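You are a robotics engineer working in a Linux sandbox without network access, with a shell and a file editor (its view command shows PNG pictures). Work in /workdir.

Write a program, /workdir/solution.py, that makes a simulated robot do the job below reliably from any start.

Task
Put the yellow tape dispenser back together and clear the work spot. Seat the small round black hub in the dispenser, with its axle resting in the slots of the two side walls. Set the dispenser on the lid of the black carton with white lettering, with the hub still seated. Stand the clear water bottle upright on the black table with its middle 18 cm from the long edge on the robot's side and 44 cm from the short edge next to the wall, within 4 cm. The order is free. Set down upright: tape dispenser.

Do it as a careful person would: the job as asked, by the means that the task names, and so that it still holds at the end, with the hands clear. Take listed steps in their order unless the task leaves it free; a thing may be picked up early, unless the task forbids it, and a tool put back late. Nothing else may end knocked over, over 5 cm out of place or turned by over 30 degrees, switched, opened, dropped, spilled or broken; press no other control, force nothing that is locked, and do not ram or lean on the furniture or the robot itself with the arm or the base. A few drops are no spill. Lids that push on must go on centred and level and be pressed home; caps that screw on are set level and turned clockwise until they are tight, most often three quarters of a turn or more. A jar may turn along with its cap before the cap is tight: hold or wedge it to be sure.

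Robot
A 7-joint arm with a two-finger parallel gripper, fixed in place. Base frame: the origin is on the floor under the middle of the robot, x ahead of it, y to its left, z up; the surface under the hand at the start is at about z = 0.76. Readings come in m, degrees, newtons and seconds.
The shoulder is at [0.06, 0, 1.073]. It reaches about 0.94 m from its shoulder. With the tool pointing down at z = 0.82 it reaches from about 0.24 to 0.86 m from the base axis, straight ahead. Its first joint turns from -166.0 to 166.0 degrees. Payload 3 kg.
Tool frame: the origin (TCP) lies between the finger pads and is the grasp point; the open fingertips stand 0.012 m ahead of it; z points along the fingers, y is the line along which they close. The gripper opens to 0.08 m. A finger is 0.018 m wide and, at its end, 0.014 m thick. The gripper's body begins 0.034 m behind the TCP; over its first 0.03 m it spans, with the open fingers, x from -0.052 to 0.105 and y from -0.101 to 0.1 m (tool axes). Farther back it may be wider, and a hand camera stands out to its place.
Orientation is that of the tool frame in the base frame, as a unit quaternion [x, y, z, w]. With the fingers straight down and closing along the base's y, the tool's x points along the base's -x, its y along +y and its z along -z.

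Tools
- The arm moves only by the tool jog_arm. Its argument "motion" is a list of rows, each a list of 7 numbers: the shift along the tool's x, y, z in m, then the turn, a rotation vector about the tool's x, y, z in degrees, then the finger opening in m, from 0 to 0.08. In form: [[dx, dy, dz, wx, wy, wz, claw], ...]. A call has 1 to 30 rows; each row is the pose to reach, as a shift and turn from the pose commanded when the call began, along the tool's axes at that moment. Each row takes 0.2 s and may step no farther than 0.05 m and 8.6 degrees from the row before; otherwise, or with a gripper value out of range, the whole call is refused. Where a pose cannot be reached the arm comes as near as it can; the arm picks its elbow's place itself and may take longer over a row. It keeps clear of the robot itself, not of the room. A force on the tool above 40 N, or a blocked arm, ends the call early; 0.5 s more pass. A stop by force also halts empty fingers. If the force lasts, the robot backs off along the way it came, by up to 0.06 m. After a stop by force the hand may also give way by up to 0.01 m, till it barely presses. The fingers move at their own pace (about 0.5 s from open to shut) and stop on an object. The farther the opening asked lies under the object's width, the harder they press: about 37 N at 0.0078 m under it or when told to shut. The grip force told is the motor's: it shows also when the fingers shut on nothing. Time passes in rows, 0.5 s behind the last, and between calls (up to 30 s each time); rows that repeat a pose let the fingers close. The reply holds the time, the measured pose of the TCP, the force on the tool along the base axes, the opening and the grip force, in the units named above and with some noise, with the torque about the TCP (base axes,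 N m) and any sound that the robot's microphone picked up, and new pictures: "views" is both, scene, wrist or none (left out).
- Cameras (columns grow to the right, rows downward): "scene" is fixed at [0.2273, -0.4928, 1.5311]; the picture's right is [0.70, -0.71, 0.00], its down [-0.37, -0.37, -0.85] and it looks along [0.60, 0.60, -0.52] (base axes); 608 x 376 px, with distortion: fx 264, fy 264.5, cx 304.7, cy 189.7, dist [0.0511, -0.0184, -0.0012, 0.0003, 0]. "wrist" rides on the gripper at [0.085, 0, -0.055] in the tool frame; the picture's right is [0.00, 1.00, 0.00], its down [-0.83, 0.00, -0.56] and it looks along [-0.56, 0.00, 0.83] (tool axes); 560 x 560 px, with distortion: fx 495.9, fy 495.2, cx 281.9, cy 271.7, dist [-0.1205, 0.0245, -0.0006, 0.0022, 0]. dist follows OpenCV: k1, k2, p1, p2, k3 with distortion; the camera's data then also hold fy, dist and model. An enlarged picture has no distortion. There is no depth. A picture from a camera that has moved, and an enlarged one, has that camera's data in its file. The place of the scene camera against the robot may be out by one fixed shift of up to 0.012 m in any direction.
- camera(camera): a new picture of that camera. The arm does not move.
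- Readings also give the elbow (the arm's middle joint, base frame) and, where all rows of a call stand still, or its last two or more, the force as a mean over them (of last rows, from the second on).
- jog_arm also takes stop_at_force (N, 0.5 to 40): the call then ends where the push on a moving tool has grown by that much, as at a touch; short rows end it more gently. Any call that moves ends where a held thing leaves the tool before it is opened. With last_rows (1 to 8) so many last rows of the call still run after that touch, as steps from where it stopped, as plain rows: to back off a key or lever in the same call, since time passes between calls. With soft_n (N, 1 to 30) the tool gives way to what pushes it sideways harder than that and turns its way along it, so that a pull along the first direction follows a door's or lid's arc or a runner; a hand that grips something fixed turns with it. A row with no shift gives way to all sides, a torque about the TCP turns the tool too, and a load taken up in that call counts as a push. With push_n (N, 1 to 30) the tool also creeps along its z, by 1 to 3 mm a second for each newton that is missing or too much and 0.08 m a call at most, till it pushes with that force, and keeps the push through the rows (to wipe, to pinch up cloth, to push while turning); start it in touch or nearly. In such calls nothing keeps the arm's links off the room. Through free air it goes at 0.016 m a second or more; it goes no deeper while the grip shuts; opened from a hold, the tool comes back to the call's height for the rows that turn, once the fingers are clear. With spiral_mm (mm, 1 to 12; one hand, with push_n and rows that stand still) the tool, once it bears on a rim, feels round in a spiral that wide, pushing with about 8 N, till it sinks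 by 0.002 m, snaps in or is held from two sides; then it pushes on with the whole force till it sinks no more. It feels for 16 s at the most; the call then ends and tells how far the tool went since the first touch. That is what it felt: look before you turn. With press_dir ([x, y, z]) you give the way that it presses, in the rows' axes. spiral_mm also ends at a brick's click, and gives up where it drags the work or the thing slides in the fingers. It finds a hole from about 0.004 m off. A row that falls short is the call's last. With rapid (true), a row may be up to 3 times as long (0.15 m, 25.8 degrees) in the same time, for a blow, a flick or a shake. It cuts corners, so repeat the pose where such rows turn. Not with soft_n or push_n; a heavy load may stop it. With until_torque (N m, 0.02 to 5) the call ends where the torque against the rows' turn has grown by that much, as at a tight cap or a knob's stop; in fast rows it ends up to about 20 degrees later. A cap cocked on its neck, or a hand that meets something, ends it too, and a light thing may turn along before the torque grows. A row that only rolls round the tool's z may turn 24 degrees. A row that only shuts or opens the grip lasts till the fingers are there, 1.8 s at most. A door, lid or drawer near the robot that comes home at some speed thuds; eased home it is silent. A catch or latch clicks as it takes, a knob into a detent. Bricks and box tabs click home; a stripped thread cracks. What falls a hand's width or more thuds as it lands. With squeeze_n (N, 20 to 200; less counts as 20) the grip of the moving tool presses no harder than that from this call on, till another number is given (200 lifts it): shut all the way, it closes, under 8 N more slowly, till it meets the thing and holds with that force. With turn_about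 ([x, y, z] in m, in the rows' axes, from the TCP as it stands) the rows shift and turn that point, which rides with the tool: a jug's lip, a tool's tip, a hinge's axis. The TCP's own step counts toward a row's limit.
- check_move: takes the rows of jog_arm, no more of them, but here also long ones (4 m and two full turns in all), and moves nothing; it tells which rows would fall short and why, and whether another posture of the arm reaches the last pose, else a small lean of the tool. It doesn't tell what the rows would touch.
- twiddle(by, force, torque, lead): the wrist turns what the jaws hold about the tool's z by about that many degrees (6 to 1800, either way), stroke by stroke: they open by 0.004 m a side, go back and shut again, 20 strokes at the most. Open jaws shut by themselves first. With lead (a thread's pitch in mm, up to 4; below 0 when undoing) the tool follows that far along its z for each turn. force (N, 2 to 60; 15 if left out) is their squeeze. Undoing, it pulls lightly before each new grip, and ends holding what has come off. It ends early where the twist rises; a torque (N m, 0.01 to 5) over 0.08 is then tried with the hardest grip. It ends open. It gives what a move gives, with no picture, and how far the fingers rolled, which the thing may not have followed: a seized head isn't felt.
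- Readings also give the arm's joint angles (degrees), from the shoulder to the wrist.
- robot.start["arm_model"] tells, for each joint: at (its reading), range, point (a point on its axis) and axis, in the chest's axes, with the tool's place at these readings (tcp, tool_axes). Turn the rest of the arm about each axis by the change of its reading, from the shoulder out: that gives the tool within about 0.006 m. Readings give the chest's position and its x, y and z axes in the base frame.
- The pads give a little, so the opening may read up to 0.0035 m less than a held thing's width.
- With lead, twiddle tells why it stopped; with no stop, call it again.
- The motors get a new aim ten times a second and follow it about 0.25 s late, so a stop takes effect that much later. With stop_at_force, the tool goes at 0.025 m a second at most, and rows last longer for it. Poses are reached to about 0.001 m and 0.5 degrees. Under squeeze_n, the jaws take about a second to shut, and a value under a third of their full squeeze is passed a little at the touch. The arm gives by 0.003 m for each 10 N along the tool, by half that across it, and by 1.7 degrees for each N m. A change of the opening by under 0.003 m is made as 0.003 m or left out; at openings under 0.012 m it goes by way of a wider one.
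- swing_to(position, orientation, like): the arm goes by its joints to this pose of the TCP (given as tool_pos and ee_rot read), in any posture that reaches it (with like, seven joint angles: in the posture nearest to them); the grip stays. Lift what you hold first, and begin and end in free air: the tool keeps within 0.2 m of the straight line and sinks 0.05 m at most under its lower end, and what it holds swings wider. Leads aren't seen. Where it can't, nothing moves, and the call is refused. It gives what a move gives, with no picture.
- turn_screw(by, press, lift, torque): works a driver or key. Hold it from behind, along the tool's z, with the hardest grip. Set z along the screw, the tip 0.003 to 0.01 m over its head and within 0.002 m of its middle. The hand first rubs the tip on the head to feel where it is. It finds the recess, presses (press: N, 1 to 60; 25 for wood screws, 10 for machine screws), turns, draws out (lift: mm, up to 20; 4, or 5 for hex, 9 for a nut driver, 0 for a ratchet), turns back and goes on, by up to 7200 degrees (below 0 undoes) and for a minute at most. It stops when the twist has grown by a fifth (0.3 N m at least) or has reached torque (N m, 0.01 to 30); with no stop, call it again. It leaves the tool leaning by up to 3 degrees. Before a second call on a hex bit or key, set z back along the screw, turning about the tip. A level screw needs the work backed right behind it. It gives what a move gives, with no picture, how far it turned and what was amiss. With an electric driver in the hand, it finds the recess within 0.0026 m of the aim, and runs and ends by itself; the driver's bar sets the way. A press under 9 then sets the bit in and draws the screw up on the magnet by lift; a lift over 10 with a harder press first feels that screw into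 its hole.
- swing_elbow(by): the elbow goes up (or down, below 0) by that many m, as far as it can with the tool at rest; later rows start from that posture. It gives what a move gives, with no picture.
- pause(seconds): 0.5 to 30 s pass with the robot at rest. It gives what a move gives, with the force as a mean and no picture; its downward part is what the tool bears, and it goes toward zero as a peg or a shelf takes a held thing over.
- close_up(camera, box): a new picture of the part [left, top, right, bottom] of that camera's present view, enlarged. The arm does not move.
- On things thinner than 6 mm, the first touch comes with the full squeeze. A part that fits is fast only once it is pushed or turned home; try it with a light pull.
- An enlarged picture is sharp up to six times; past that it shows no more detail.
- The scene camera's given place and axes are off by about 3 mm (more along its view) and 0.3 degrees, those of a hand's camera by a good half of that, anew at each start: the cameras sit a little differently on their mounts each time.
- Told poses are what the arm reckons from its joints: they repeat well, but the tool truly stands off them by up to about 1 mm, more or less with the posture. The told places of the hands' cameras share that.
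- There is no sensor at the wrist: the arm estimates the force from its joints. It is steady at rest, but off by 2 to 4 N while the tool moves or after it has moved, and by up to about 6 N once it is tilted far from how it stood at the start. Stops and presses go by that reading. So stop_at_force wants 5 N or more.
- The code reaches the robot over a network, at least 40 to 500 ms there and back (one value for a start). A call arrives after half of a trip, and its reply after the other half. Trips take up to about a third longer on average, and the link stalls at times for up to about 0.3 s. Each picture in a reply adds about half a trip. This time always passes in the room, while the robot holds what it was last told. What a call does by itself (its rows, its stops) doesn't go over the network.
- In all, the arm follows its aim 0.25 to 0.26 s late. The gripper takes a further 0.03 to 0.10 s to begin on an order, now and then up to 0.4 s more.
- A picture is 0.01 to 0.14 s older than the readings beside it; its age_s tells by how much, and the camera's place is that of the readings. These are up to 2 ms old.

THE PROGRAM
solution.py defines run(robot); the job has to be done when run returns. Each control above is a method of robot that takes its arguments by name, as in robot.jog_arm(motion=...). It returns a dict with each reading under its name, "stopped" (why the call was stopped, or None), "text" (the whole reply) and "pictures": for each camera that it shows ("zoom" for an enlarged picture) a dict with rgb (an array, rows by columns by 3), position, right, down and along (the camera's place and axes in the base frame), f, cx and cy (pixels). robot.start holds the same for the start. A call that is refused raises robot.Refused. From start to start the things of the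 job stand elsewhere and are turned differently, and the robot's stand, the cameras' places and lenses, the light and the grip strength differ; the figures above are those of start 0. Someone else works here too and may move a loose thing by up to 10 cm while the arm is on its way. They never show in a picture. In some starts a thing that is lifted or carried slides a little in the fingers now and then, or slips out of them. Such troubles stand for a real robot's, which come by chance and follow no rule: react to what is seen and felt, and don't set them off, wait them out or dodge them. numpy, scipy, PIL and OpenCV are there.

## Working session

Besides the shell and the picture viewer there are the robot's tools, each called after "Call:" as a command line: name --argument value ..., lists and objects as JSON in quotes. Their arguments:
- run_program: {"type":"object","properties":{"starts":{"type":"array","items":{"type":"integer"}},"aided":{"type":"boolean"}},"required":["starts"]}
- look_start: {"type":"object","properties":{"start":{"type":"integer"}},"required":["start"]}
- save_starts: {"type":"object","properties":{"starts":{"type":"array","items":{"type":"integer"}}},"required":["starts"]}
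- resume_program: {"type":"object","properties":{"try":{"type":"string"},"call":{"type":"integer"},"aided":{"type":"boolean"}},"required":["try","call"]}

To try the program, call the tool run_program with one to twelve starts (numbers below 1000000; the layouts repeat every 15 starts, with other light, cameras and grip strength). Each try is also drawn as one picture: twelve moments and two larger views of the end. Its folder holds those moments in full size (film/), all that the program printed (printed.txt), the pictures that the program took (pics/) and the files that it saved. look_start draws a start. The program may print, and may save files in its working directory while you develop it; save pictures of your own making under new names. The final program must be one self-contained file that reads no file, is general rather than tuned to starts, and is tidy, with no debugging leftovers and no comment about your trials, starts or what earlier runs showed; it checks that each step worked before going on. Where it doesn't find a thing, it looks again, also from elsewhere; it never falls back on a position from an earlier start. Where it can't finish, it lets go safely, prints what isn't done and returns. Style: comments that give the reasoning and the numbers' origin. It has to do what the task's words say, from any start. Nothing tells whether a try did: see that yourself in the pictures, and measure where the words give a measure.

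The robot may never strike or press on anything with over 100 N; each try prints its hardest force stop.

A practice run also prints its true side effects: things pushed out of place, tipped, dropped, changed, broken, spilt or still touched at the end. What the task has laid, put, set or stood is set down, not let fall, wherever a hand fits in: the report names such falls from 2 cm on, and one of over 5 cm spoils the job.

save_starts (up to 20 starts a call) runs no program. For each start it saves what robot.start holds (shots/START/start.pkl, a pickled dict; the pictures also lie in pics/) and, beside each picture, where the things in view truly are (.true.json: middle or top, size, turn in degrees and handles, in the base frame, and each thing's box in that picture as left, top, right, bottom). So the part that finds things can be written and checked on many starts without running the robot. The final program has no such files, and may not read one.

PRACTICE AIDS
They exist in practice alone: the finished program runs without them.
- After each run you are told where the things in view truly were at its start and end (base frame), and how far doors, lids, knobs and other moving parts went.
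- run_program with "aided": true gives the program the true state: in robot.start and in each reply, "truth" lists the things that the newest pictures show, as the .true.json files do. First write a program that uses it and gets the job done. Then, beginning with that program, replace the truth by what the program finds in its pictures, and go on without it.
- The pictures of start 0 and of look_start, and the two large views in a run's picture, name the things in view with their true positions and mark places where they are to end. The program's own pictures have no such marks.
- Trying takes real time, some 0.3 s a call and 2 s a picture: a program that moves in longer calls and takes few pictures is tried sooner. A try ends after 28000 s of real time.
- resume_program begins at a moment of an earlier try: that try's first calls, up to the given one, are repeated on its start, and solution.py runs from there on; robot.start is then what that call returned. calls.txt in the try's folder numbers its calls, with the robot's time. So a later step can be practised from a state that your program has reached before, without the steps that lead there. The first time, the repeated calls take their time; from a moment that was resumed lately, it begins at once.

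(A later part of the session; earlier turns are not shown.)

```bash
cd /workdir; sed -n 400,500p src/20_vision.py; cat src/30_arm.py
```

```text
    def edges(cls, eye):
        return hull_edges(cls.CAP, eye, 2 * MM)


def spot_bottle(pictures):
    """Takes each purple blob for the cap of a standing bottle and, with another blob as the band,
    of a lying one. The cap's size in the picture fits only the true one. Gives the pose, or None."""
    fits = []
    for picture in pictures:
        spots = [blob.mean(0) for blob in picture.blobs(picture.channel("purple") > 17, 80)[:6]]
        low = [picture.on_plane(spot, TABLE_Z + Bottle.RADIUS) for spot in spots]
        guesses = [Pose(picture.on_plane(spot, TABLE_Z + Bottle.TO_FOOT)) for spot in spots]
        guesses += [Pose(cap, axes_from(cap - band, Z)) for cap in low for band in low
                    if abs(np.linalg.norm(cap - band) - Bottle.TO_BAND) < 0.03]
        fits += [fit(Bottle, guess, [picture], slack(xy=5 * MM, z=0.5 * MM), (3, 2, 1)) for guess in guesses]
    return best_of(fits, 0.7)


# ---------------------------------------------------------------- bucket and table

BUCKET_RADIUS, BUCKET_RIM, BUCKET_TOP = 0.145, TABLE_Z + 0.265, TABLE_Z + 0.30
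CELL = 4 * MM
GROUND = grid(np.arange(-0.3, 1.2, CELL), np.arange(-1.1, 1.1, CELL), [TABLE_Z])[:, :, 0]


def steps_in(pictures, name, height, least):
    """Lays one channel of the pictures onto a level plane. Gives the points where it steps by more
    than least from cell to cell, and the way in which it rises. Edges at other heights fall
    apart between the pictures, edges at this height add up."""
    points, rises = [], []
    for picture in pictures:
        values, seen = picture.sample(picture.channel(name), GROUND + (height - TABLE_Z) * Z)
        slope = np.stack(np.gradient(np.where(seen, values, np.nan)), -1)
        steep = np.linalg.norm(slope, axis=-1) > least
        points.append(GROUND[steep][:, :2])
        rises.append(unit(slope[steep]))
    return np.vstack(points), np.vstack(rises)


def spot_bucket(pictures):
    """The middle of the red bucket: the point that its rim's edges face from a radius away."""
    points, rises = steps_in(pictures, "red", BUCKET_RIM, 0.3)
    bins = [np.r_[line, np.inf] - CELL / 2 for line in (GROUND[:, 0, 0], GROUND[0, :, 1])]
    votes = cv2.GaussianBlur(np.histogram2d(*(points + BUCKET_RADIUS * rises).T, bins)[0], (0, 0), 3)
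    return GROUND[np.unravel_index(votes.argmax(), votes.shape)] if votes.max() > 1.5 else None


def spot_near_edge(pictures):
    """The table is a shade bluer than floor and walls. Of all pairs of lines a table's width apart,
    its long edges are the one where that shade sets in and ends. Gives a frame on the near edge,
    with x across the table."""
    points, rises = steps_in(pictures, "bluish", TABLE_Z, 0.02)
    best, width = (0, None), round(TABLE_WIDTH / CELL)
    for degrees in np.arange(-90, 90, 0.4):
        across = heading(degrees)[:2]
        along = rises @ across
        votes = np.bincount(np.clip(points @ across / CELL + 0.5, 0, 400).astype(int),
                            np.sign(along) * (np.abs(along) > 0.9), 401)
        votes = np.convolve(votes, (0.5, 1, 0.5), "same")
        score = votes[25:150] - np.convolve(votes, (1, 1, 1), "same")[25 + width:150 + width] / 3
        if score.max() > best[0]:
            best = score.max(), Pose(TABLE_Z * Z + (25 + score.argmax()) * CELL * heading(degrees), turn(Z, degrees))
    return best[1] if best[0] > 300 else None


def spot_wall_end(pictures, edge):
    """Follows a band just inside the near edge to where the dark table gives way to the bright,
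    warm wall. Gives the y of that end in the edge's frame, or None."""
    ys = np.arange(-1.2, 1.2, 2 * MM)
    band = edge(grid(np.arange(0.01, 0.07, 0.005), ys, [0])[:, :, 0])
    best = (3, None)
    for side in (1, -1):
        votes = 0
        for picture in pictures:
            (inner, seen_in), (outer, seen_out) = (
                picture.sample(picture.channel("bluish"), band + way * side * 6 * MM * edge.y) for way in (-1, 1))
            dark, bright = (picture.sample(picture.channel("grey"), band + way * side * 6 * MM * edge.y)[0]
                            for way in (-1, 1))
            plain = picture.sample(picture.channel("red"), band + side * 6 * MM * edge.y)[0] < 0.35
            votes = votes + (seen_in & seen_out & plain & (inner - outer > 0.1) & (bright - dark > 0.15)).sum(0)
        votes = np.convolve(votes * (side * ys > 0), np.ones(5) / 5, "same")
        if votes.max() > best[0]:
            best = votes.max(), ys[votes > 0.9 * votes.max()].mean()
    return best[1]


def bare_ground(pictures):
    """For each cell of GROUND, how far it is to anything that lies on the table. A cell is bare if
    some picture shows it grey and even; things hide other cells from each side, but always their own."""
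    bare = np.zeros(GROUND.shape[:2], bool)
    for picture in pictures:
        grey = picture.channel("grey")
        even = np.abs(grey - np.log(cv2.medianBlur(np.uint8(picture.rgb.mean(2)), 21) + 8.0)) < 0.25
        plain = even & (picture.channel("coloured") < 0.35) & (grey < np.log(190))
        value, seen = picture.sample(cv2.erode(np.float32(plain), np.ones((5, 5))), GROUND)
        bare |= seen & (value > 0.5)
    return cv2.distanceTransform(bare.astype(np.uint8), cv2.DIST_L2, 5) * CELL


# ---------------------------------------------------------------- the arm's reach and room

# Links and joint ranges, from robot.start["arm_model"]. The joints turn about z, y, z, y, z, y, z.
SHOULDER = np.array([0.06, 0, 1.073])
UPPER_ARM, FOREARM, HAND = np.array([[0.0825, 0, 0.316], [-0.0825, 0, 0.384], [-0.088, 0, 0.207]])
LOWEST, HIGHEST = np.array([[-164, -99, -164, 6, -164, -33, -209], [164, 99, 164, 174, 164, 179, 119]])
LONGEST_SPAN = 0.714    # shoulder to wrist, 5 mm short of the straight arm
FOLDED = np.array([-20, 0, 95, 0, 117])     # joints 2 to 6 with the hand high above the table
CAMERA = Pose([0.085, 0, -0.055], axes_from(np.array([-0.564, 0, 0.826]), Y))
OPEN = 0.08
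# Balls (x, y, z, radius) that cover fingers, body, camera and flange, in the tool frame.
HAND_BALLS = MM * np.array(
    [(0, y, 0, 13) for y in (-47, 47)] + [(0, y, -22, 15) for y in (-54, 54)]
    + [(0, y, -64, 34) for y in (-74, -37, 0, 37, 74)] + [(0, y, -92, 36) for y in (-60, 60)]
    + [(-40, 0, -58, 26), (90, 0, -62, 30), (0, 0, -125, 55), (0, 0, -175, 58), (0, 0, -225, 62)])
NO_LOAD = np.zeros((0, 4))


def joint_turns(axis, degrees):
    cos, sin = np.cos(np.radians(degrees)), np.sin(np.radians(degrees))
    i, j = (axis + 1) % 3, (axis + 2) % 3
    turns = np.zeros(np.shape(degrees) + (3, 3))
    turns[..., axis, axis], turns[..., i, i], turns[..., j, j] = 1, cos, cos
    turns[..., j, i], turns[..., i, j] = sin, -sin
    return turns


def forward(joints):
    """Elbow, wrist, tool point and tool axes for one set of joint angles or many."""
    j1, j2, j3, j4, j5, j6, j7 = np.transpose(joints)
    upper = joint_turns(2, j1) @ joint_turns(1, j2) @ joint_turns(2, j3)
    fore = upper @ joint_turns(1, j4)
    hand = fore @ joint_turns(2, j5) @ joint_turns(1, j6)
    elbow = SHOULDER + upper @ UPPER_ARM
    wrist = elbow + fore @ FOREARM
    return elbow, wrist, wrist + hand @ HAND, hand @ joint_turns(2, j7)


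def postures(tool):
    """All sets of joint angles that give this tool pose. With the last joint chosen, the wrist's
    place is fixed; its distance gives the elbow's angle, and the rest follows in closed form."""
    j7 = np.arange(LOWEST[6] + 5, HIGHEST[6] - 4, 1.5)
    hand = tool.axes @ joint_turns(2, -j7)
    to_wrist = tool.at - hand @ HAND - SHOULDER
    span = np.linalg.norm(to_wrist, axis=1)
    a, b = np.linalg.norm(UPPER_ARM), np.linalg.norm(FOREARM)
    j4 = np.degrees(np.arccos(np.clip((span ** 2 - a * a - b * b) / (2 * a * b), -1, 1))
                    + np.arctan2(UPPER_ARM[0], UPPER_ARM[2]) - np.arctan2(FOREARM[0], FOREARM[2]))
    in_fore = joint_turns(1, -j4) @ UPPER_ARM + FOREARM
    in_hand = np.einsum("nji,nj->ni", hand, to_wrist)
    sine = -in_hand[:, 1] / in_fore[:, 0]
    possible = (span < LONGEST_SPAN) & (span > 0.22) & (np.abs(sine) < 1)
    j7, j4, hand, in_fore, in_hand, sine = (v[possible] for v in (j7, j4, hand, in_fore, in_hand, sine))
    found = []
    for j5 in (np.arcsin(sine), np.copysign(np.pi, sine) - np.arcsin(sine)):
        j6 = np.arctan2(in_fore[:, 0] * np.cos(j5), in_fore[:, 2]) - np.arctan2(in_hand[:, 0], in_hand[:, 2])
        j5, j6 = np.degrees(j5), (np.degrees(j6) + 90) % 360 - 90
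        upper = hand @ joint_turns(1, -j6) @ joint_turns(2, -j5) @ joint_turns(1, -j4)
        for side in (1, -1):
            shoulder = np.degrees([np.arctan2(side * upper[:, 1, 2], side * upper[:, 0, 2]),
                                   side * np.arccos(np.clip(upper[:, 2, 2], -1, 1)),
                                   np.arctan2(side * upper[:, 2, 1], -side * upper[:, 2, 0])])
            found.append(np.c_[shoulder.T, j4, j5, j6, j7])
    found = np.vstack(found)
    # Leaning far back, the upper arm would meet the camera pole on the stand.
    return found[((found > LOWEST + 4) & (found < HIGHEST - 4)).all(1) & (found[:, 1] > -50)]


def strain(joints):
    """How awkward postures are: twisted, near a joint's stop, stretched or with the wrist folded over."""
    room = np.minimum(joints - LOWEST, HIGHEST - joints)
    return ((joints[:, 2] / 60) ** 2 + (joints[:, 4] / 90) ** 2 + (np.clip(20 - room, 0, None) ** 2).sum(1) / 200
            + (np.clip(55 - joints[:, 3], 0, None) / 18) ** 2 + np.clip(15 - joints[:, 5], 0, None) / 15)


class Room:
    """What the arm keeps clear of: upright blocks with rounded corners, by name."""

    def __init__(self):
        self.blocks = {}
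        self.put("table", Pose(TABLE_Z * Z), half=(9, 9))

    def put(self, name, top, half=(0, 0), radius=0.0):
        self.blocks[name] = top, np.array(half), radius

    def distance(self, points, skip=()):
        least = np.full(points.shape[:-1], np.inf)
        for name, (top, half, radius) in self.blocks.items():
            if name not in skip:
                local = top.local(points)
                out = np.abs(local[..., :2]) - half
                side = np.linalg.norm(np.maximum(out, 0), axis=-1) + np.minimum(out.max(-1), 0) - radius
                least = np.minimum(least, np.hypot(np.maximum(side, 0), np.maximum(local[..., 2], 0))
                                   + np.minimum(np.maximum(side, local[..., 2]), 0))
        return least

    def clearance(self, joints, skip=(), load=NO_LOAD):
        """The least gap between the room and the arm with its load, for each posture."""
        elbow, wrist, tool, axes = forward(np.atleast_2d(joints))
        balls = np.vstack([HAND_BALLS, load])
        hand = tool[:, None] + balls[:, :3] @ axes.swapaxes(1, 2)
        forearm = elbow[:, None] + np.linspace(0, 1, 6)[:, None] * (wrist - elbow)[:, None]
        return np.minimum((self.distance(hand, skip) - balls[:, 3]).min(1),
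                          (self.distance(forearm, skip) - (0.10, 0.10, 0.085, 0.085, 0.09, 0.085)).min(1))

    def reach(self, tool, skip=(), load=NO_LOAD, near=None):
        """The easiest clear posture for a tool pose and its cost; (None, inf) if there is none."""
        joints = postures(tool)
        cost = strain(joints) + (0 if near is None else (((joints - near) / 25) ** 2).sum(1))
        best = np.argsort(cost)[:60]
        gap = self.clearance(joints[best], skip, load)
        cost = np.where(gap > 0, cost[best] + np.clip(0.025 - gap, 0, None) * 60, np.inf)
        if not np.isfinite(cost).any():
            return None, np.inf
        return joints[best[cost.argmin()]], cost.min()

    def follow(self, path, skip, joints):
        """The worst cost along a path of tool poses that the arm takes without changing posture."""
        worst = 0
        for tool in path:
            before = joints
            joints, cost = self.reach(tool, skip, near=before)
            if joints is None or np.abs(joints - before).max() > 40:
                return np.inf
            worst = max(worst, strain(joints[None])[0])
        return worst

    def route(self, start, end, load):
        """Postures that lead from start to end, folded as far as it takes to keep 3 cm of room, or
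        as much as there is at the ends. None if even the best way would touch something."""
        ends = np.array([start, end])
        folded = np.c_[ends[:, 0], [FOLDED] * 2, ends[:, 6]]
        wanted = min(0.03, *self.clearance(ends, load=load) - 3 * MM)
        best = (min(wanted, 0), None)
        for shares in sorted(grid(*[(0, 0.3, 0.6, 1)] * 2).reshape(-1, 2), key=sum):
            route = [start, *(ends + shares[:, None] * (folded - ends)), end]
            gap = self.clearance(np.vstack([np.linspace(a, b, 25) for a, b in zip(route, route[1:])]), load=load).min()
            if gap >= wanted:
                return route
            if gap > best[0]:
                best = gap, route
        return best[1]


def between(start, end, metres, degrees):
    """Poses on the straight way to the end, no farther apart than this."""
    twist = start.twist_to(end)
    count = int(np.ceil(max(np.linalg.norm(twist[:3]) / metres, np.degrees(np.linalg.norm(twist[3:])) / degrees, 1)))
    return [start.twisted(twist * k / count) for k in range(1, count + 1)]


def view_of(target, azimuth, tilt, distance):
    """The tool pose that makes the camera look at the target, tilted so far from straight down."""
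    sight = np.sin(np.radians(tilt)) * heading(azimuth) - np.cos(np.radians(tilt)) * Z
    return Pose(target - distance * sight, axes_from(sight, heading(azimuth + 90))) @ CAMERA.inverse()


class Arm:
    """The robot's calls, in terms of poses in the base frame."""

    def __init__(self, robot, room):
        self.robot, self.room = robot, room
        self.opening, self.mount_error = OPEN, np.zeros(6)
        self.load, self.load_width = NO_LOAD, None
        self.setbacks = 0
        self.note(robot.start)

    def note(self, reply):
        self.tool = Pose(reply["tool_pos"], Rotation.from_quat(reply["ee_rot"]).as_matrix())
        self.joints, self.gap = np.array(reply["joint angles"], float), reply["finger_gap"]
        self.force = np.array(reply["ft_force"], float)
        if self.load_width and (self.gap < 0.6 * self.load_width or "left the tool" in (reply.get("stopped") or "")):
            self.load, self.load_width = NO_LOAD, None
            raise Setback("what was held has slipped out of the fingers")
        return reply

    def call(self, control, **arguments):
        try:
            return self.note(control(**arguments))
        except self.robot.Refused as refusal:
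            raise Setback(f"a move was refused: {refusal}") from None

    def rest(self):
        """The arm trails its aim, and creeps the last millimetre only after a call has ended."""
        self.call(self.robot.pause, seconds=0.5)

    def look(self):
        """A picture at rest, with the readings of the same moment."""
        reply = self.call(self.robot.jog_arm, motion=[[0, 0, 0, 0, 0, 0, float(self.opening)]], views="wrist")
        return Picture(reply["pictures"]["wrist"], self.tool, self.gap, self.mount_error)

    def jog(self, poses, openings=None, **options):
        """One row for each pose; tells whether the motion was stopped."""
        openings = [self.opening] * len(poses) if openings is None else openings
        for first in range(0, len(poses), 30):
            rows = []
            for pose, self.opening in zip(poses[first:first + 30], openings[first:]):
                step = self.tool.inverse() @ pose
                rows.append([*step.at.tolist(), *Rotation.from_matrix(step.axes).as_rotvec(degrees=True).tolist(),
                             float(self.opening)])
            if self.call(self.robot.jog_arm, motion=rows, **options)["stopped"]:
                return True
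        return False

    def glide(self, *poses, step=0.025):
        """Straight through the poses, in free air."""
        path = [pose for start, end in zip((self.tool, *poses), poses) for pose in between(start, end, step, 7)]
        if self.jog(path) or not self.tool.near(poses[-1], 0.012, 4):
            self.rest()
            raise Setback("the arm did not get where it was sent")

    def settle(self, pose):
        self.glide(pose)
        for _ in range(3):
            self.rest()
            if self.tool.near(pose, 0.4 * MM, 0.4):
                break
            self.jog([pose])

    def feel(self, pose, force, near):
        """Slowly toward the pose; tells whether something was touched. The force is estimated from the
        joints and can stop the arm for nothing, so a stop farther off than near has to happen twice."""
        for _ in range(4):
            before = self.tool
            touched = self.jog(between(self.tool, pose, 3 * MM, 2), stop_at_force=force)
            self.rest()
            if not touched or self.tool.near(pose, near, 5) or self.tool.near(before, 1.5 * MM, 5):
                break
        return touched

    def spread(self, opening):
        self.load, self.load_width = NO_LOAD, None
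        steps = np.arange(self.gap, opening, 4 * MM)[1:] if self.opening == 0 else []
        self.jog([self.tool] * (len(steps) + 2), [*steps, opening, opening])

    def clasp(self, squeeze, narrowest, widest):
        """Shuts the fingers, and checks by the gap that they hold what they were meant to."""
        self.jog([self.tool] * 6, [0] * 6, squeeze_n=squeeze)
        self.rest()
        if not narrowest < self.gap < widest:
            raise Setback(f"the fingers closed to {self.gap / MM:.0f} mm")
        self.load_width = self.gap

    def swing(self, joints):
        """In short legs, so that the robot's own path stays the one that was checked."""
        start = self.joints
        legs = int(np.ceil(np.abs((joints - start) / (50, 35, 50, 40, 70, 50, 110)).max()))
        for leg in range(1, legs + 1):
            aim = start + (joints - start) * leg / legs
            _, _, at, axes = forward(aim)
            stopped = self.call(self.robot.swing_to, position=at.tolist(), like=aim.tolist(),
                                orientation=Rotation.from_matrix(axes).as_quat().tolist())["stopped"]
            if stopped:
                raise Setback(f"a swing was stopped: {stopped}")

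    def travel(self, tool, joints=None):
        """By the joints to a tool pose. A hand that is hemmed in rises straight up first."""
        if joints is None:
            joints, _ = self.room.reach(tool, load=self.load)
        if joints is None:
            raise Setback("no clear posture reaches the pose")
        route = self.room.route(self.joints, joints, self.load)
        if route is None:
            self.glide(self.tool.shifted(0.1 * Z))
            route = self.room.route(self.joints, joints, self.load)
        if route is None:
            raise Setback("no clear way leads to the pose")
        for before, aim in zip(route, route[1:]):
            if np.abs(aim - before).max() > 0.5:
                self.swing(aim)

    def view(self, target, distance, azimuth=None, tilt=25):
        """A picture of the target from as near to the wished place as the arm comes easily."""
        azimuth = bearing(target - SHOULDER) if azimuth is None else azimuth
        azimuth += (0, 20, -20, 40, -40)[self.setbacks % 5]     # what one view has missed, another may show
        best = (np.inf, None, None)
        changes = [(abs(a) / 15 + abs(t) / 10 + (d - 1) * 8, a, t, d)
                   for a in (0, 20, -20, 45, -45, 75, -75) for t in (0, 12, 24, -12) for d in (1, 1.2, 1.5, 2)]
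        for change, a, t, d in sorted(changes):
            if change < best[0]:
                tool = view_of(target, azimuth + a, tilt + t, distance * d)
                joints, cost = self.room.reach(tool, load=self.load)
                if cost + change < best[0]:
                    best = cost + change, tool, joints
        if best[1] is None:
            raise Setback("the camera can't be brought to look there")
        self.travel(*best[1:])
        return self.look()
```

```bash
cd /workdir; sed -n 1,340p src/40_job.py
```

```text
# ---------------------------------------------------------------- grips and carries

def width_grip(lean, roll=0):
    """The tool in the dispenser's frame, across both walls, the camera over the hub's end. The sides
    taper, so the pads bear with their lowest corners, and those have to lie over the centre of weight,
    12 mm ahead of the middle. A seated hub asks for 20 degrees of lean; the cutter allows 28."""
    leans, along, up = np.transpose([(-30, 14, 63), (-20, 16, 63), (0, 17, 63), (8, 11, 63),
                                     (20, 7, 63), (24, 5, 63), (28, 3.5, 66)])
    at = MM * np.array([np.interp(lean, leans, along), 0, np.interp(lean, leans, up)])
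    return Pose(at, turn(X, roll) @ turn(Y, lean) @ axes_from(-Z, -X))


def wall_grip(side, lean, camera):
    """The tool in the dispenser's frame, pinching one wall of the empty well, with the camera over
    the hub's end (-1) or over the cutter (1), which it clears only when it leans back."""
    return Pose(MM * np.array([4, 22 * side, 70]), turn(Y, lean) @ axes_from(-Z, camera * X))


def tipped(side, degrees):
    """The dispenser's pose in its own frame after tipping about one long edge of its foot."""
    edge = Pose(41 * MM * side * Y)
    return edge @ Pose(np.zeros(3), turn(X, -side * degrees)) @ edge.inverse()


# The hub is taken across its diameter, 58 degrees off its axle: steep enough to clear the table
# when it lies, and upright enough to clear the walls when it is seated. This is the hub in the tool.
HUB_IN_HAND = Pose(6 * MM * Z, axes_from(turn(Y, 180 - 58) @ Z, Y))


def insertion(dispenser, side, held=HUB_IN_HAND):
    """The tool pose that puts the held hub on its seat, with the hand on that side of the dispenser."""
    axle = side * dispenser.y
    seated = Pose(dispenser(Dispenser.SEAT), axes_from(axle, np.cross(axle, Z)))
    return seated @ Pose(held.at, axes_from(held.z, Y)).inverse()


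def cap_grip(lean, camera=1):
    """The tool in the bottle's frame, across the cap and a little low on it."""
    return Pose(-2 * MM * Z, turn(Y, lean) @ axes_from(-Z, camera * X))


def backed(tool, distance):
    return tool.shifted(-distance * tool.z)


# Balls (x, y, z, radius) round the things, with room for them to sag or slide a little in the fingers.
BALLS = {"hub": MM * np.array([(0, 0, 0, 44)]),
         "dispenser": MM * np.array([(u, 0, 42, 62) for u in (-60, -20, 20, 60)]),
         "bottle": MM * np.array([(0, 0, z, 45) for z in (-198, -152, -107, -62)])}
LID_LIFT = 0.04     # how high the dispenser passes over the lid's edge


def carry_paths(start, goal, height):
    """Ways for a thing from above start to above goal at this height: straight or bowed, turning the
    short or the long way round, the plainest first. A tilt at either end fades along the way."""
    first, last = (Rotation.from_matrix(turn(Z, -bearing(pose.x)) @ pose.axes).as_rotvec() for pose in (start, goal))
    short = (bearing(goal.x) - bearing(start.x) + 180) % 360 - 180
    way = (goal.at - start.at) * [1, 1, 0]
    for bow in (0, 0.07, -0.07, 0.14, -0.14):
        for yaw in (short, short - np.copysign(360, short)):
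            shares = np.linspace(0, 1, 2 + int(max(np.linalg.norm(way) / 0.05, abs(yaw) / 12)))
            yield [Pose(np.r_[start.at[:2], height] + share * way + bow * np.sin(np.pi * share) * np.cross(Z, unit(way)),
                        turn(Z, bearing(start.x) + share * yaw)
                        @ Rotation.from_rotvec(first + share * (last - first)).as_matrix()) for share in shares]


def margin_on(lid, dispenser):
    """How far the dispenser's foot stays inside the lid's edges."""
    return (Lid.HALF - np.abs(lid.local(dispenser(Dispenser.FOOT))[:, :2])).min()


def refit(model, picture, pose):
    """The pose made exact in a close picture; None if the thing is no longer about there."""
    found, share, _ = fit(model, pose, [picture], slack(xy=4 * MM, z=0.3 * MM, yaw=2), (8, 5, 3, 2, 1))
    return found if share > 0.55 and found.near(pose, 0.012, 5) else None


def refit_dispenser(picture, pose):
    """From just above, its ends are out of view, so its place along its length stays as it was."""
    found = refit(Dispenser, picture, pose)
    return found and found.shifted((pose.at - found.at) @ found.x * found.x)


def refit_hub(picture, pose):
    hide_dispenser(picture)
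    return match_hub([picture], [pose], shifts_within(6, 6, 0), slack(xy=3 * MM, z=MM, tilt=2, yaw=2), 0.65)


# ---------------------------------------------------------------- the job

class Job:
    def __init__(self, robot):
        self.room = Room()
        self.arm = Arm(robot, self.room)
        self.overview = []
        self.edge = self.bottle_goal = self.lid = self.places_on_lid = self.bare = None
        self.dispenser = self.hub = self.bottle = None      # as last seen
        self.wall_end = None        # the table's end at the wall, along the near edge
        self.hub_taken = False
        self.held = None            # what the hand holds: its name and its pose in the tool
        self.way_back = None        # the tool's poses from where that was taken
        self.fallen = set()         # things that have slipped out and not been set down since

    # ------------------------------------------------------------ looking

    def sweep(self, tilt, spot=lambda pictures: None, turned=0):
        """Pictures from high up, round the robot, until spot finds something in them."""
        azimuths = np.arange(-70, 71, 35) + turned
        pictures = []
        for azimuth in azimuths if self.arm.joints[0] < 0 else azimuths[::-1]:
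            eye = np.r_[SHOULDER[:2], 1.43] + 0.29 * heading(azimuth)
            self.arm.travel(view_of(eye, azimuth, tilt, 0))
            pictures.append(self.arm.look())
            found = spot(pictures[-1:])
            if found is not None:
                return found
        self.overview = pictures if tilt < 30 else self.overview

    def search(self, what, spot, tilts=(22, 45)):
        """Looks all round, then again from in between."""
        for turned in (0, -17):
            for tilt in tilts:
                found = self.sweep(tilt, spot, turned)
                if found is not None:
                    return found
        raise Setback(f"{what} is not to be seen")

    def survey(self):
        """Finds the table's edges, the wall, the bucket and the carton, and roughly the loose things."""
        for turned in (0, -17):
            self.sweep(22, turned=turned)
            self.edge = spot_near_edge(self.overview)
            end = self.edge and spot_wall_end(self.overview, self.edge)
            if end:
                break
        else:
            raise Setback("the table's edges are not to be seen")
        side = np.sign(end)
        self.room.put("wall", self.edge @ Pose([0, end + side * 1.05, 3]), half=(9, 1))
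        bucket = spot_bucket(self.overview)
        if bucket is not None:
            self.room.put("bucket", Pose(np.r_[bucket[:2], BUCKET_RIM + 0.015]), radius=BUCKET_RADIUS + 0.005)
            self.room.put("knob", Pose(np.r_[bucket[:2], BUCKET_TOP]), radius=0.03)
        # The bucket hides most of the short edge, so its corner is measured from above.
        corner = self.arm.view(self.edge([0, end - side * 0.06, 0]), 0.65, bearing(side * self.edge.y), 15)
        self.wall_end = spot_wall_end([corner], self.edge) or end
        self.bottle_goal = self.edge([BOTTLE_GOAL[0], self.wall_end - side * BOTTLE_GOAL[1], 0])
        self.bare = bare_ground(self.overview)
        self.keep("dispenser", spot_dispenser(self.overview, [TABLE_Z]))
        self.keep("bottle", spot_bottle(self.overview))
        self.find_lid()

    def keep(self, name, pose):
        """Notes where a thing is, and puts a block round it for the arm to keep clear of."""
        setattr(self, name, pose)
        if pose is None:
            return None
        if name == "dispenser":
            self.room.put(name, Pose(pose.at + 0.11 * Z, turn(Z, bearing(pose.x))), half=(0.106, 0.041))
        elif name == "hub":
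            self.room.put(name, Pose(pose.at + Hub.RADIUS * Z), radius=0.04)
        else:
            foot = pose(-Bottle.TO_FOOT * Z)
            top = np.r_[(pose.at + foot)[:2] / 2, max(pose.at[2] + 0.008, foot[2] + Bottle.RADIUS)]
            self.room.put(name, Pose(top, turn(Z, bearing(pose.z))),
                          half=(np.linalg.norm((pose.at - foot)[:2]) / 2, 0), radius=Bottle.RADIUS)
        return pose

    def find_lid(self):
        for _ in range(2):
            rough = self.lid or self.search("the carton", spot_lid, (45, 22))
            self.room.put("carton", rough, half=Lid.HALF)
            self.lid = spot_lid([self.arm.view(rough.at, 0.45, tilt=45)])
            if self.lid:
                self.room.put("carton", self.lid, half=Lid.HALF)
                self.places_on_lid = self.rate_places_on_lid()
                return self.lid
        raise Setback("the carton's lid is not recognised")

    def on_table(self, points, margin):
        across, along, _ = self.edge.local(points).T
        return ((across > margin) & (across < TABLE_WIDTH - margin)
                & ((self.wall_end - along) * np.sign(self.wall_end) > margin))

    def surface_under(self, point):
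        over_lid = (np.abs(self.lid.local(point)[:2]) < Lid.HALF).all() and point[2] > self.lid.at[2] - 0.02
        return self.lid.at[2] if over_lid else TABLE_Z

    def find(self, name, spot, view):
        """Looks closely where the thing was, or else all round, until a view aimed at it shows it."""
        for _ in range(4):
            rough = self.keep(name, getattr(self, name) or self.search(f"the {name}", spot))
            found = self.keep(name, spot([view(rough)]))
            if found and np.linalg.norm(found.at - rough.at) < 0.05:
                return found
        raise Setback(f"the {name} is not recognised")

    def find_dispenser(self):
        def spot(pictures):
            pose = spot_dispenser(pictures, [TABLE_Z, self.lid.at[2]])
            if pose and self.on_table(pose.at, 0) and abs(self.surface_under(pose.at + Z) - pose.at[2]) < 0.01:
                return pose

        return self.find("dispenser", spot, lambda pose: self.arm.view(pose(Dispenser.MIDDLE), 0.36, tilt=30))

    def find_bottle(self):
        def view(pose):
            band = pose(-Bottle.TO_BAND * Z)
            return self.arm.view(pose.at, 0.33) if pose.z[2] > 0.5 else self.arm.view(band, 0.45, tilt=10)

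        return self.find("bottle", spot_bottle, view)

    def find_hub(self):
        """Looks closely where the hub was, then at the dark discs on the table. One that has been
        dropped may stand on its rim, and then shows its circles only to a slanting view."""
        def places():
            if self.hub is not None:
                yield np.r_[self.hub.at[:2], TABLE_Z + Hub.LYING_HEIGHT]
            for turned in (None, 0, -17):
                if turned is not None:
                    self.sweep(22, turned=turned)
                discs = dark_discs(self.overview, SHOULDER + 0.3 * self.edge.x, 0.85)
                yield from discs[self.on_table(discs, 0.02) & (np.linalg.norm(discs - SHOULDER, axis=1) < 0.97)][:3]

        def sightings(place):
            picture = self.arm.view(place, 0.3, tilt=15)
            discs = dark_discs([picture], place, 0.2)[:3]
            yield from (spot_lying_hub(picture, disc) for disc in discs)
            for disc, azimuth in product(discs[:1] if self.hub_taken else (), (0, 60, -60)):
                yield spot_standing_hub(self.arm.view(disc, 0.28, bearing(disc - SHOULDER) + azimuth, 50), disc)

        for place in places():
            for hub in filter(None, sightings(place)):
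                return self.keep("hub", hub)
        raise Setback("the hub is not to be seen")

    def calibrate(self):
        """The camera sits a few millimetres off its told place, more than the hub's play in the
        fingers or in the slots. Seen from four sides, the hub's sharp circles tell by how much."""
        hub = self.find_hub()
        outward = bearing(hub.at - SHOULDER)
        pictures = [self.arm.view(hub.at, distance, outward + azimuth, tilt)
                    for azimuth, tilt, distance in ((-60, 35, 0.2), (20, 10, 0.18), (100, 35, 0.24), (175, 20, 0.18))]
        singles = [spot_lying_hub(picture, hub.at) for picture in pictures]
        if not all(singles):
            raise Setback("the hub is no longer where it was")
        # The single fits differ by the mount's error; solving for it first brings all circles within reach.
        rows = np.vstack([np.c_[np.eye(3), -picture.tool.axes] for picture in pictures])
        first = np.linalg.lstsq(np.vstack([rows, 0.1 * np.eye(6)[3:]]),
                                np.r_[np.ravel([single.at for single in singles]), np.zeros(3)], rcond=None)[0]
        for picture in pictures:
            picture.correct(np.r_[first[3:], 0, 0, 0])
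        guess = Pose(np.r_[first[:2], TABLE_Z + Hub.LYING_HEIGHT], singles[0].axes)
        hub, share, mount = fit(Hub, guess, pictures, slack(xy=5 * MM, z=0.05 * MM, tilt=3),
                                (2, 1.5, 1.5, 1, 1, 0.6, 0.6), slack(3 * MM, 3 * MM, 0.2, 0.2))
        mount[:3] += first[3:]
        if share < 0.7 or np.linalg.norm(mount[:3]) > 9 * MM:
            raise Setback("the views of the hub don't agree")
        self.arm.mount_error = self.arm.mount_error + mount
        self.keep("hub", hub)

    def find_hub_in_dispenser(self):
        """Looks for the hub's face over one wall, then over the other. Gives its pose in the
        dispenser's frame, or None."""
        outward = heading(bearing(self.dispenser.at - SHOULDER))
        for side in sorted((self.dispenser.y, -self.dispenser.y), key=lambda side: -side @ outward):
            picture = self.arm.view(self.dispenser(Dispenser.SEAT), 0.3, bearing(side + 0.7 * outward), 50)
            dispenser, share, _ = fit(Dispenser, self.dispenser, [picture], slack(xy=0.01, z=MM, yaw=5), (6, 4, 2, 1))
            if share < 0.5:
                raise Setback("the dispenser is no longer where it was")
            hub = spot_hub_in(picture, dispenser)
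            if hub:
                self.hub = hub
                self.room.blocks.pop("hub", None)
                return dispenser.inverse() @ hub

    # ------------------------------------------------------------ taking and setting down

    def approach(self, name, grip, refit, opening=OPEN):
        """Brings the open hand to the grip on a thing, measuring its pose again on the way in.
        grip gives the tool's pose for the thing's, refit the thing's pose in a picture, or None."""
        pose = getattr(self, name)
        self.arm.spread(opening)
        self.arm.travel(backed(grip(pose), 0.09))
        for distance in (0.09, 0.045):
            self.arm.glide(backed(grip(pose), distance))
            pose = refit(self.arm.look(), pose)
            if pose is None:
                raise Setback(f"the {name} is no longer where it was")
        self.arm.settle(backed(grip(pose), 0.04))
        if self.arm.feel(grip(pose), 10, near=4 * MM) and not self.arm.tool.near(grip(pose), 4 * MM, 3):
            raise Setback(f"the fingers touched something on their way to the {name}")
        return pose

    def lift(self, name, pose, height):
        """Lifts the thing that the fingers have closed on. From now on it goes with the arm."""
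        in_tool = self.arm.tool.inverse() @ pose
        self.held, self.way_back = (name, in_tool), [self.arm.tool]
        self.arm.load = np.c_[in_tool(BALLS[name][:, :3]), BALLS[name][:, 3]]
        self.room.blocks.pop(name, None)
        self.arm.glide(self.arm.tool.shifted(height * Z), step=0.012)

    def plan_carry(self, name, start, goal, grip, lifts):
        """The first path, as poses of the tool, that the arm can follow in one posture with itself and
        the thing clear of the room; None if there is none."""
        joints, _ = self.room.reach(start @ grip, [name])
        for lift in lifts if joints is not None else ():
            for path in carry_paths(start, goal, max(start.at[2], goal.at[2]) + lift):
                centres = np.array([pose(BALLS[name][:, :3]) for pose in path])
                gaps = (self.room.distance(centres, [name, "table"]) - BALLS[name][:, 3]).min(1)
                tools = [pose @ grip for pose in path]
                if gaps.min() >= min(0, gaps[0], gaps[-1]) and self.room.follow(
                        [*between(start @ grip, tools[0], 0.06, 10), *tools[1:], goal @ grip], [name], joints) < 6:
                    return tools

    def carry(self, name, grip, path, goal, lift=0.03):
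        self.lift(name, self.arm.tool @ grip.inverse(), lift)
        self.way_back += path
        self.arm.glide(*path)
        if not self.lower(goal @ grip):
            raise Setback(f"the {name} did not come to rest at the height where it should")
        self.release()
        self.keep(name, goal)

    def lower(self, tool):
        """Lowers what is held; tells whether its weight was taken over about at this pose. The dispenser
        weighs 10 N; for the light things the force is the least that the arm tells from its own noise."""
        self.arm.glide(tool.shifted(0.03 * Z))
        self.arm.rest()
        touched = self.arm.feel(tool.shifted(-0.015 * Z), 14 if self.held[0] == "dispenser" else 6, near=0.021)
        return touched and self.arm.tool.at[2] < tool.at[2] + 0.025

    def release(self):
        """Opens by degrees, so that a thing that stands on an edge settles gently, and backs away."""
        if self.held:
            self.fallen.discard(self.held[0])
        self.held = None
        self.arm.spread(min(self.arm.gap + 0.024, OPEN))
        self.arm.glide(backed(self.arm.tool, 0.03), step=0.008)
```

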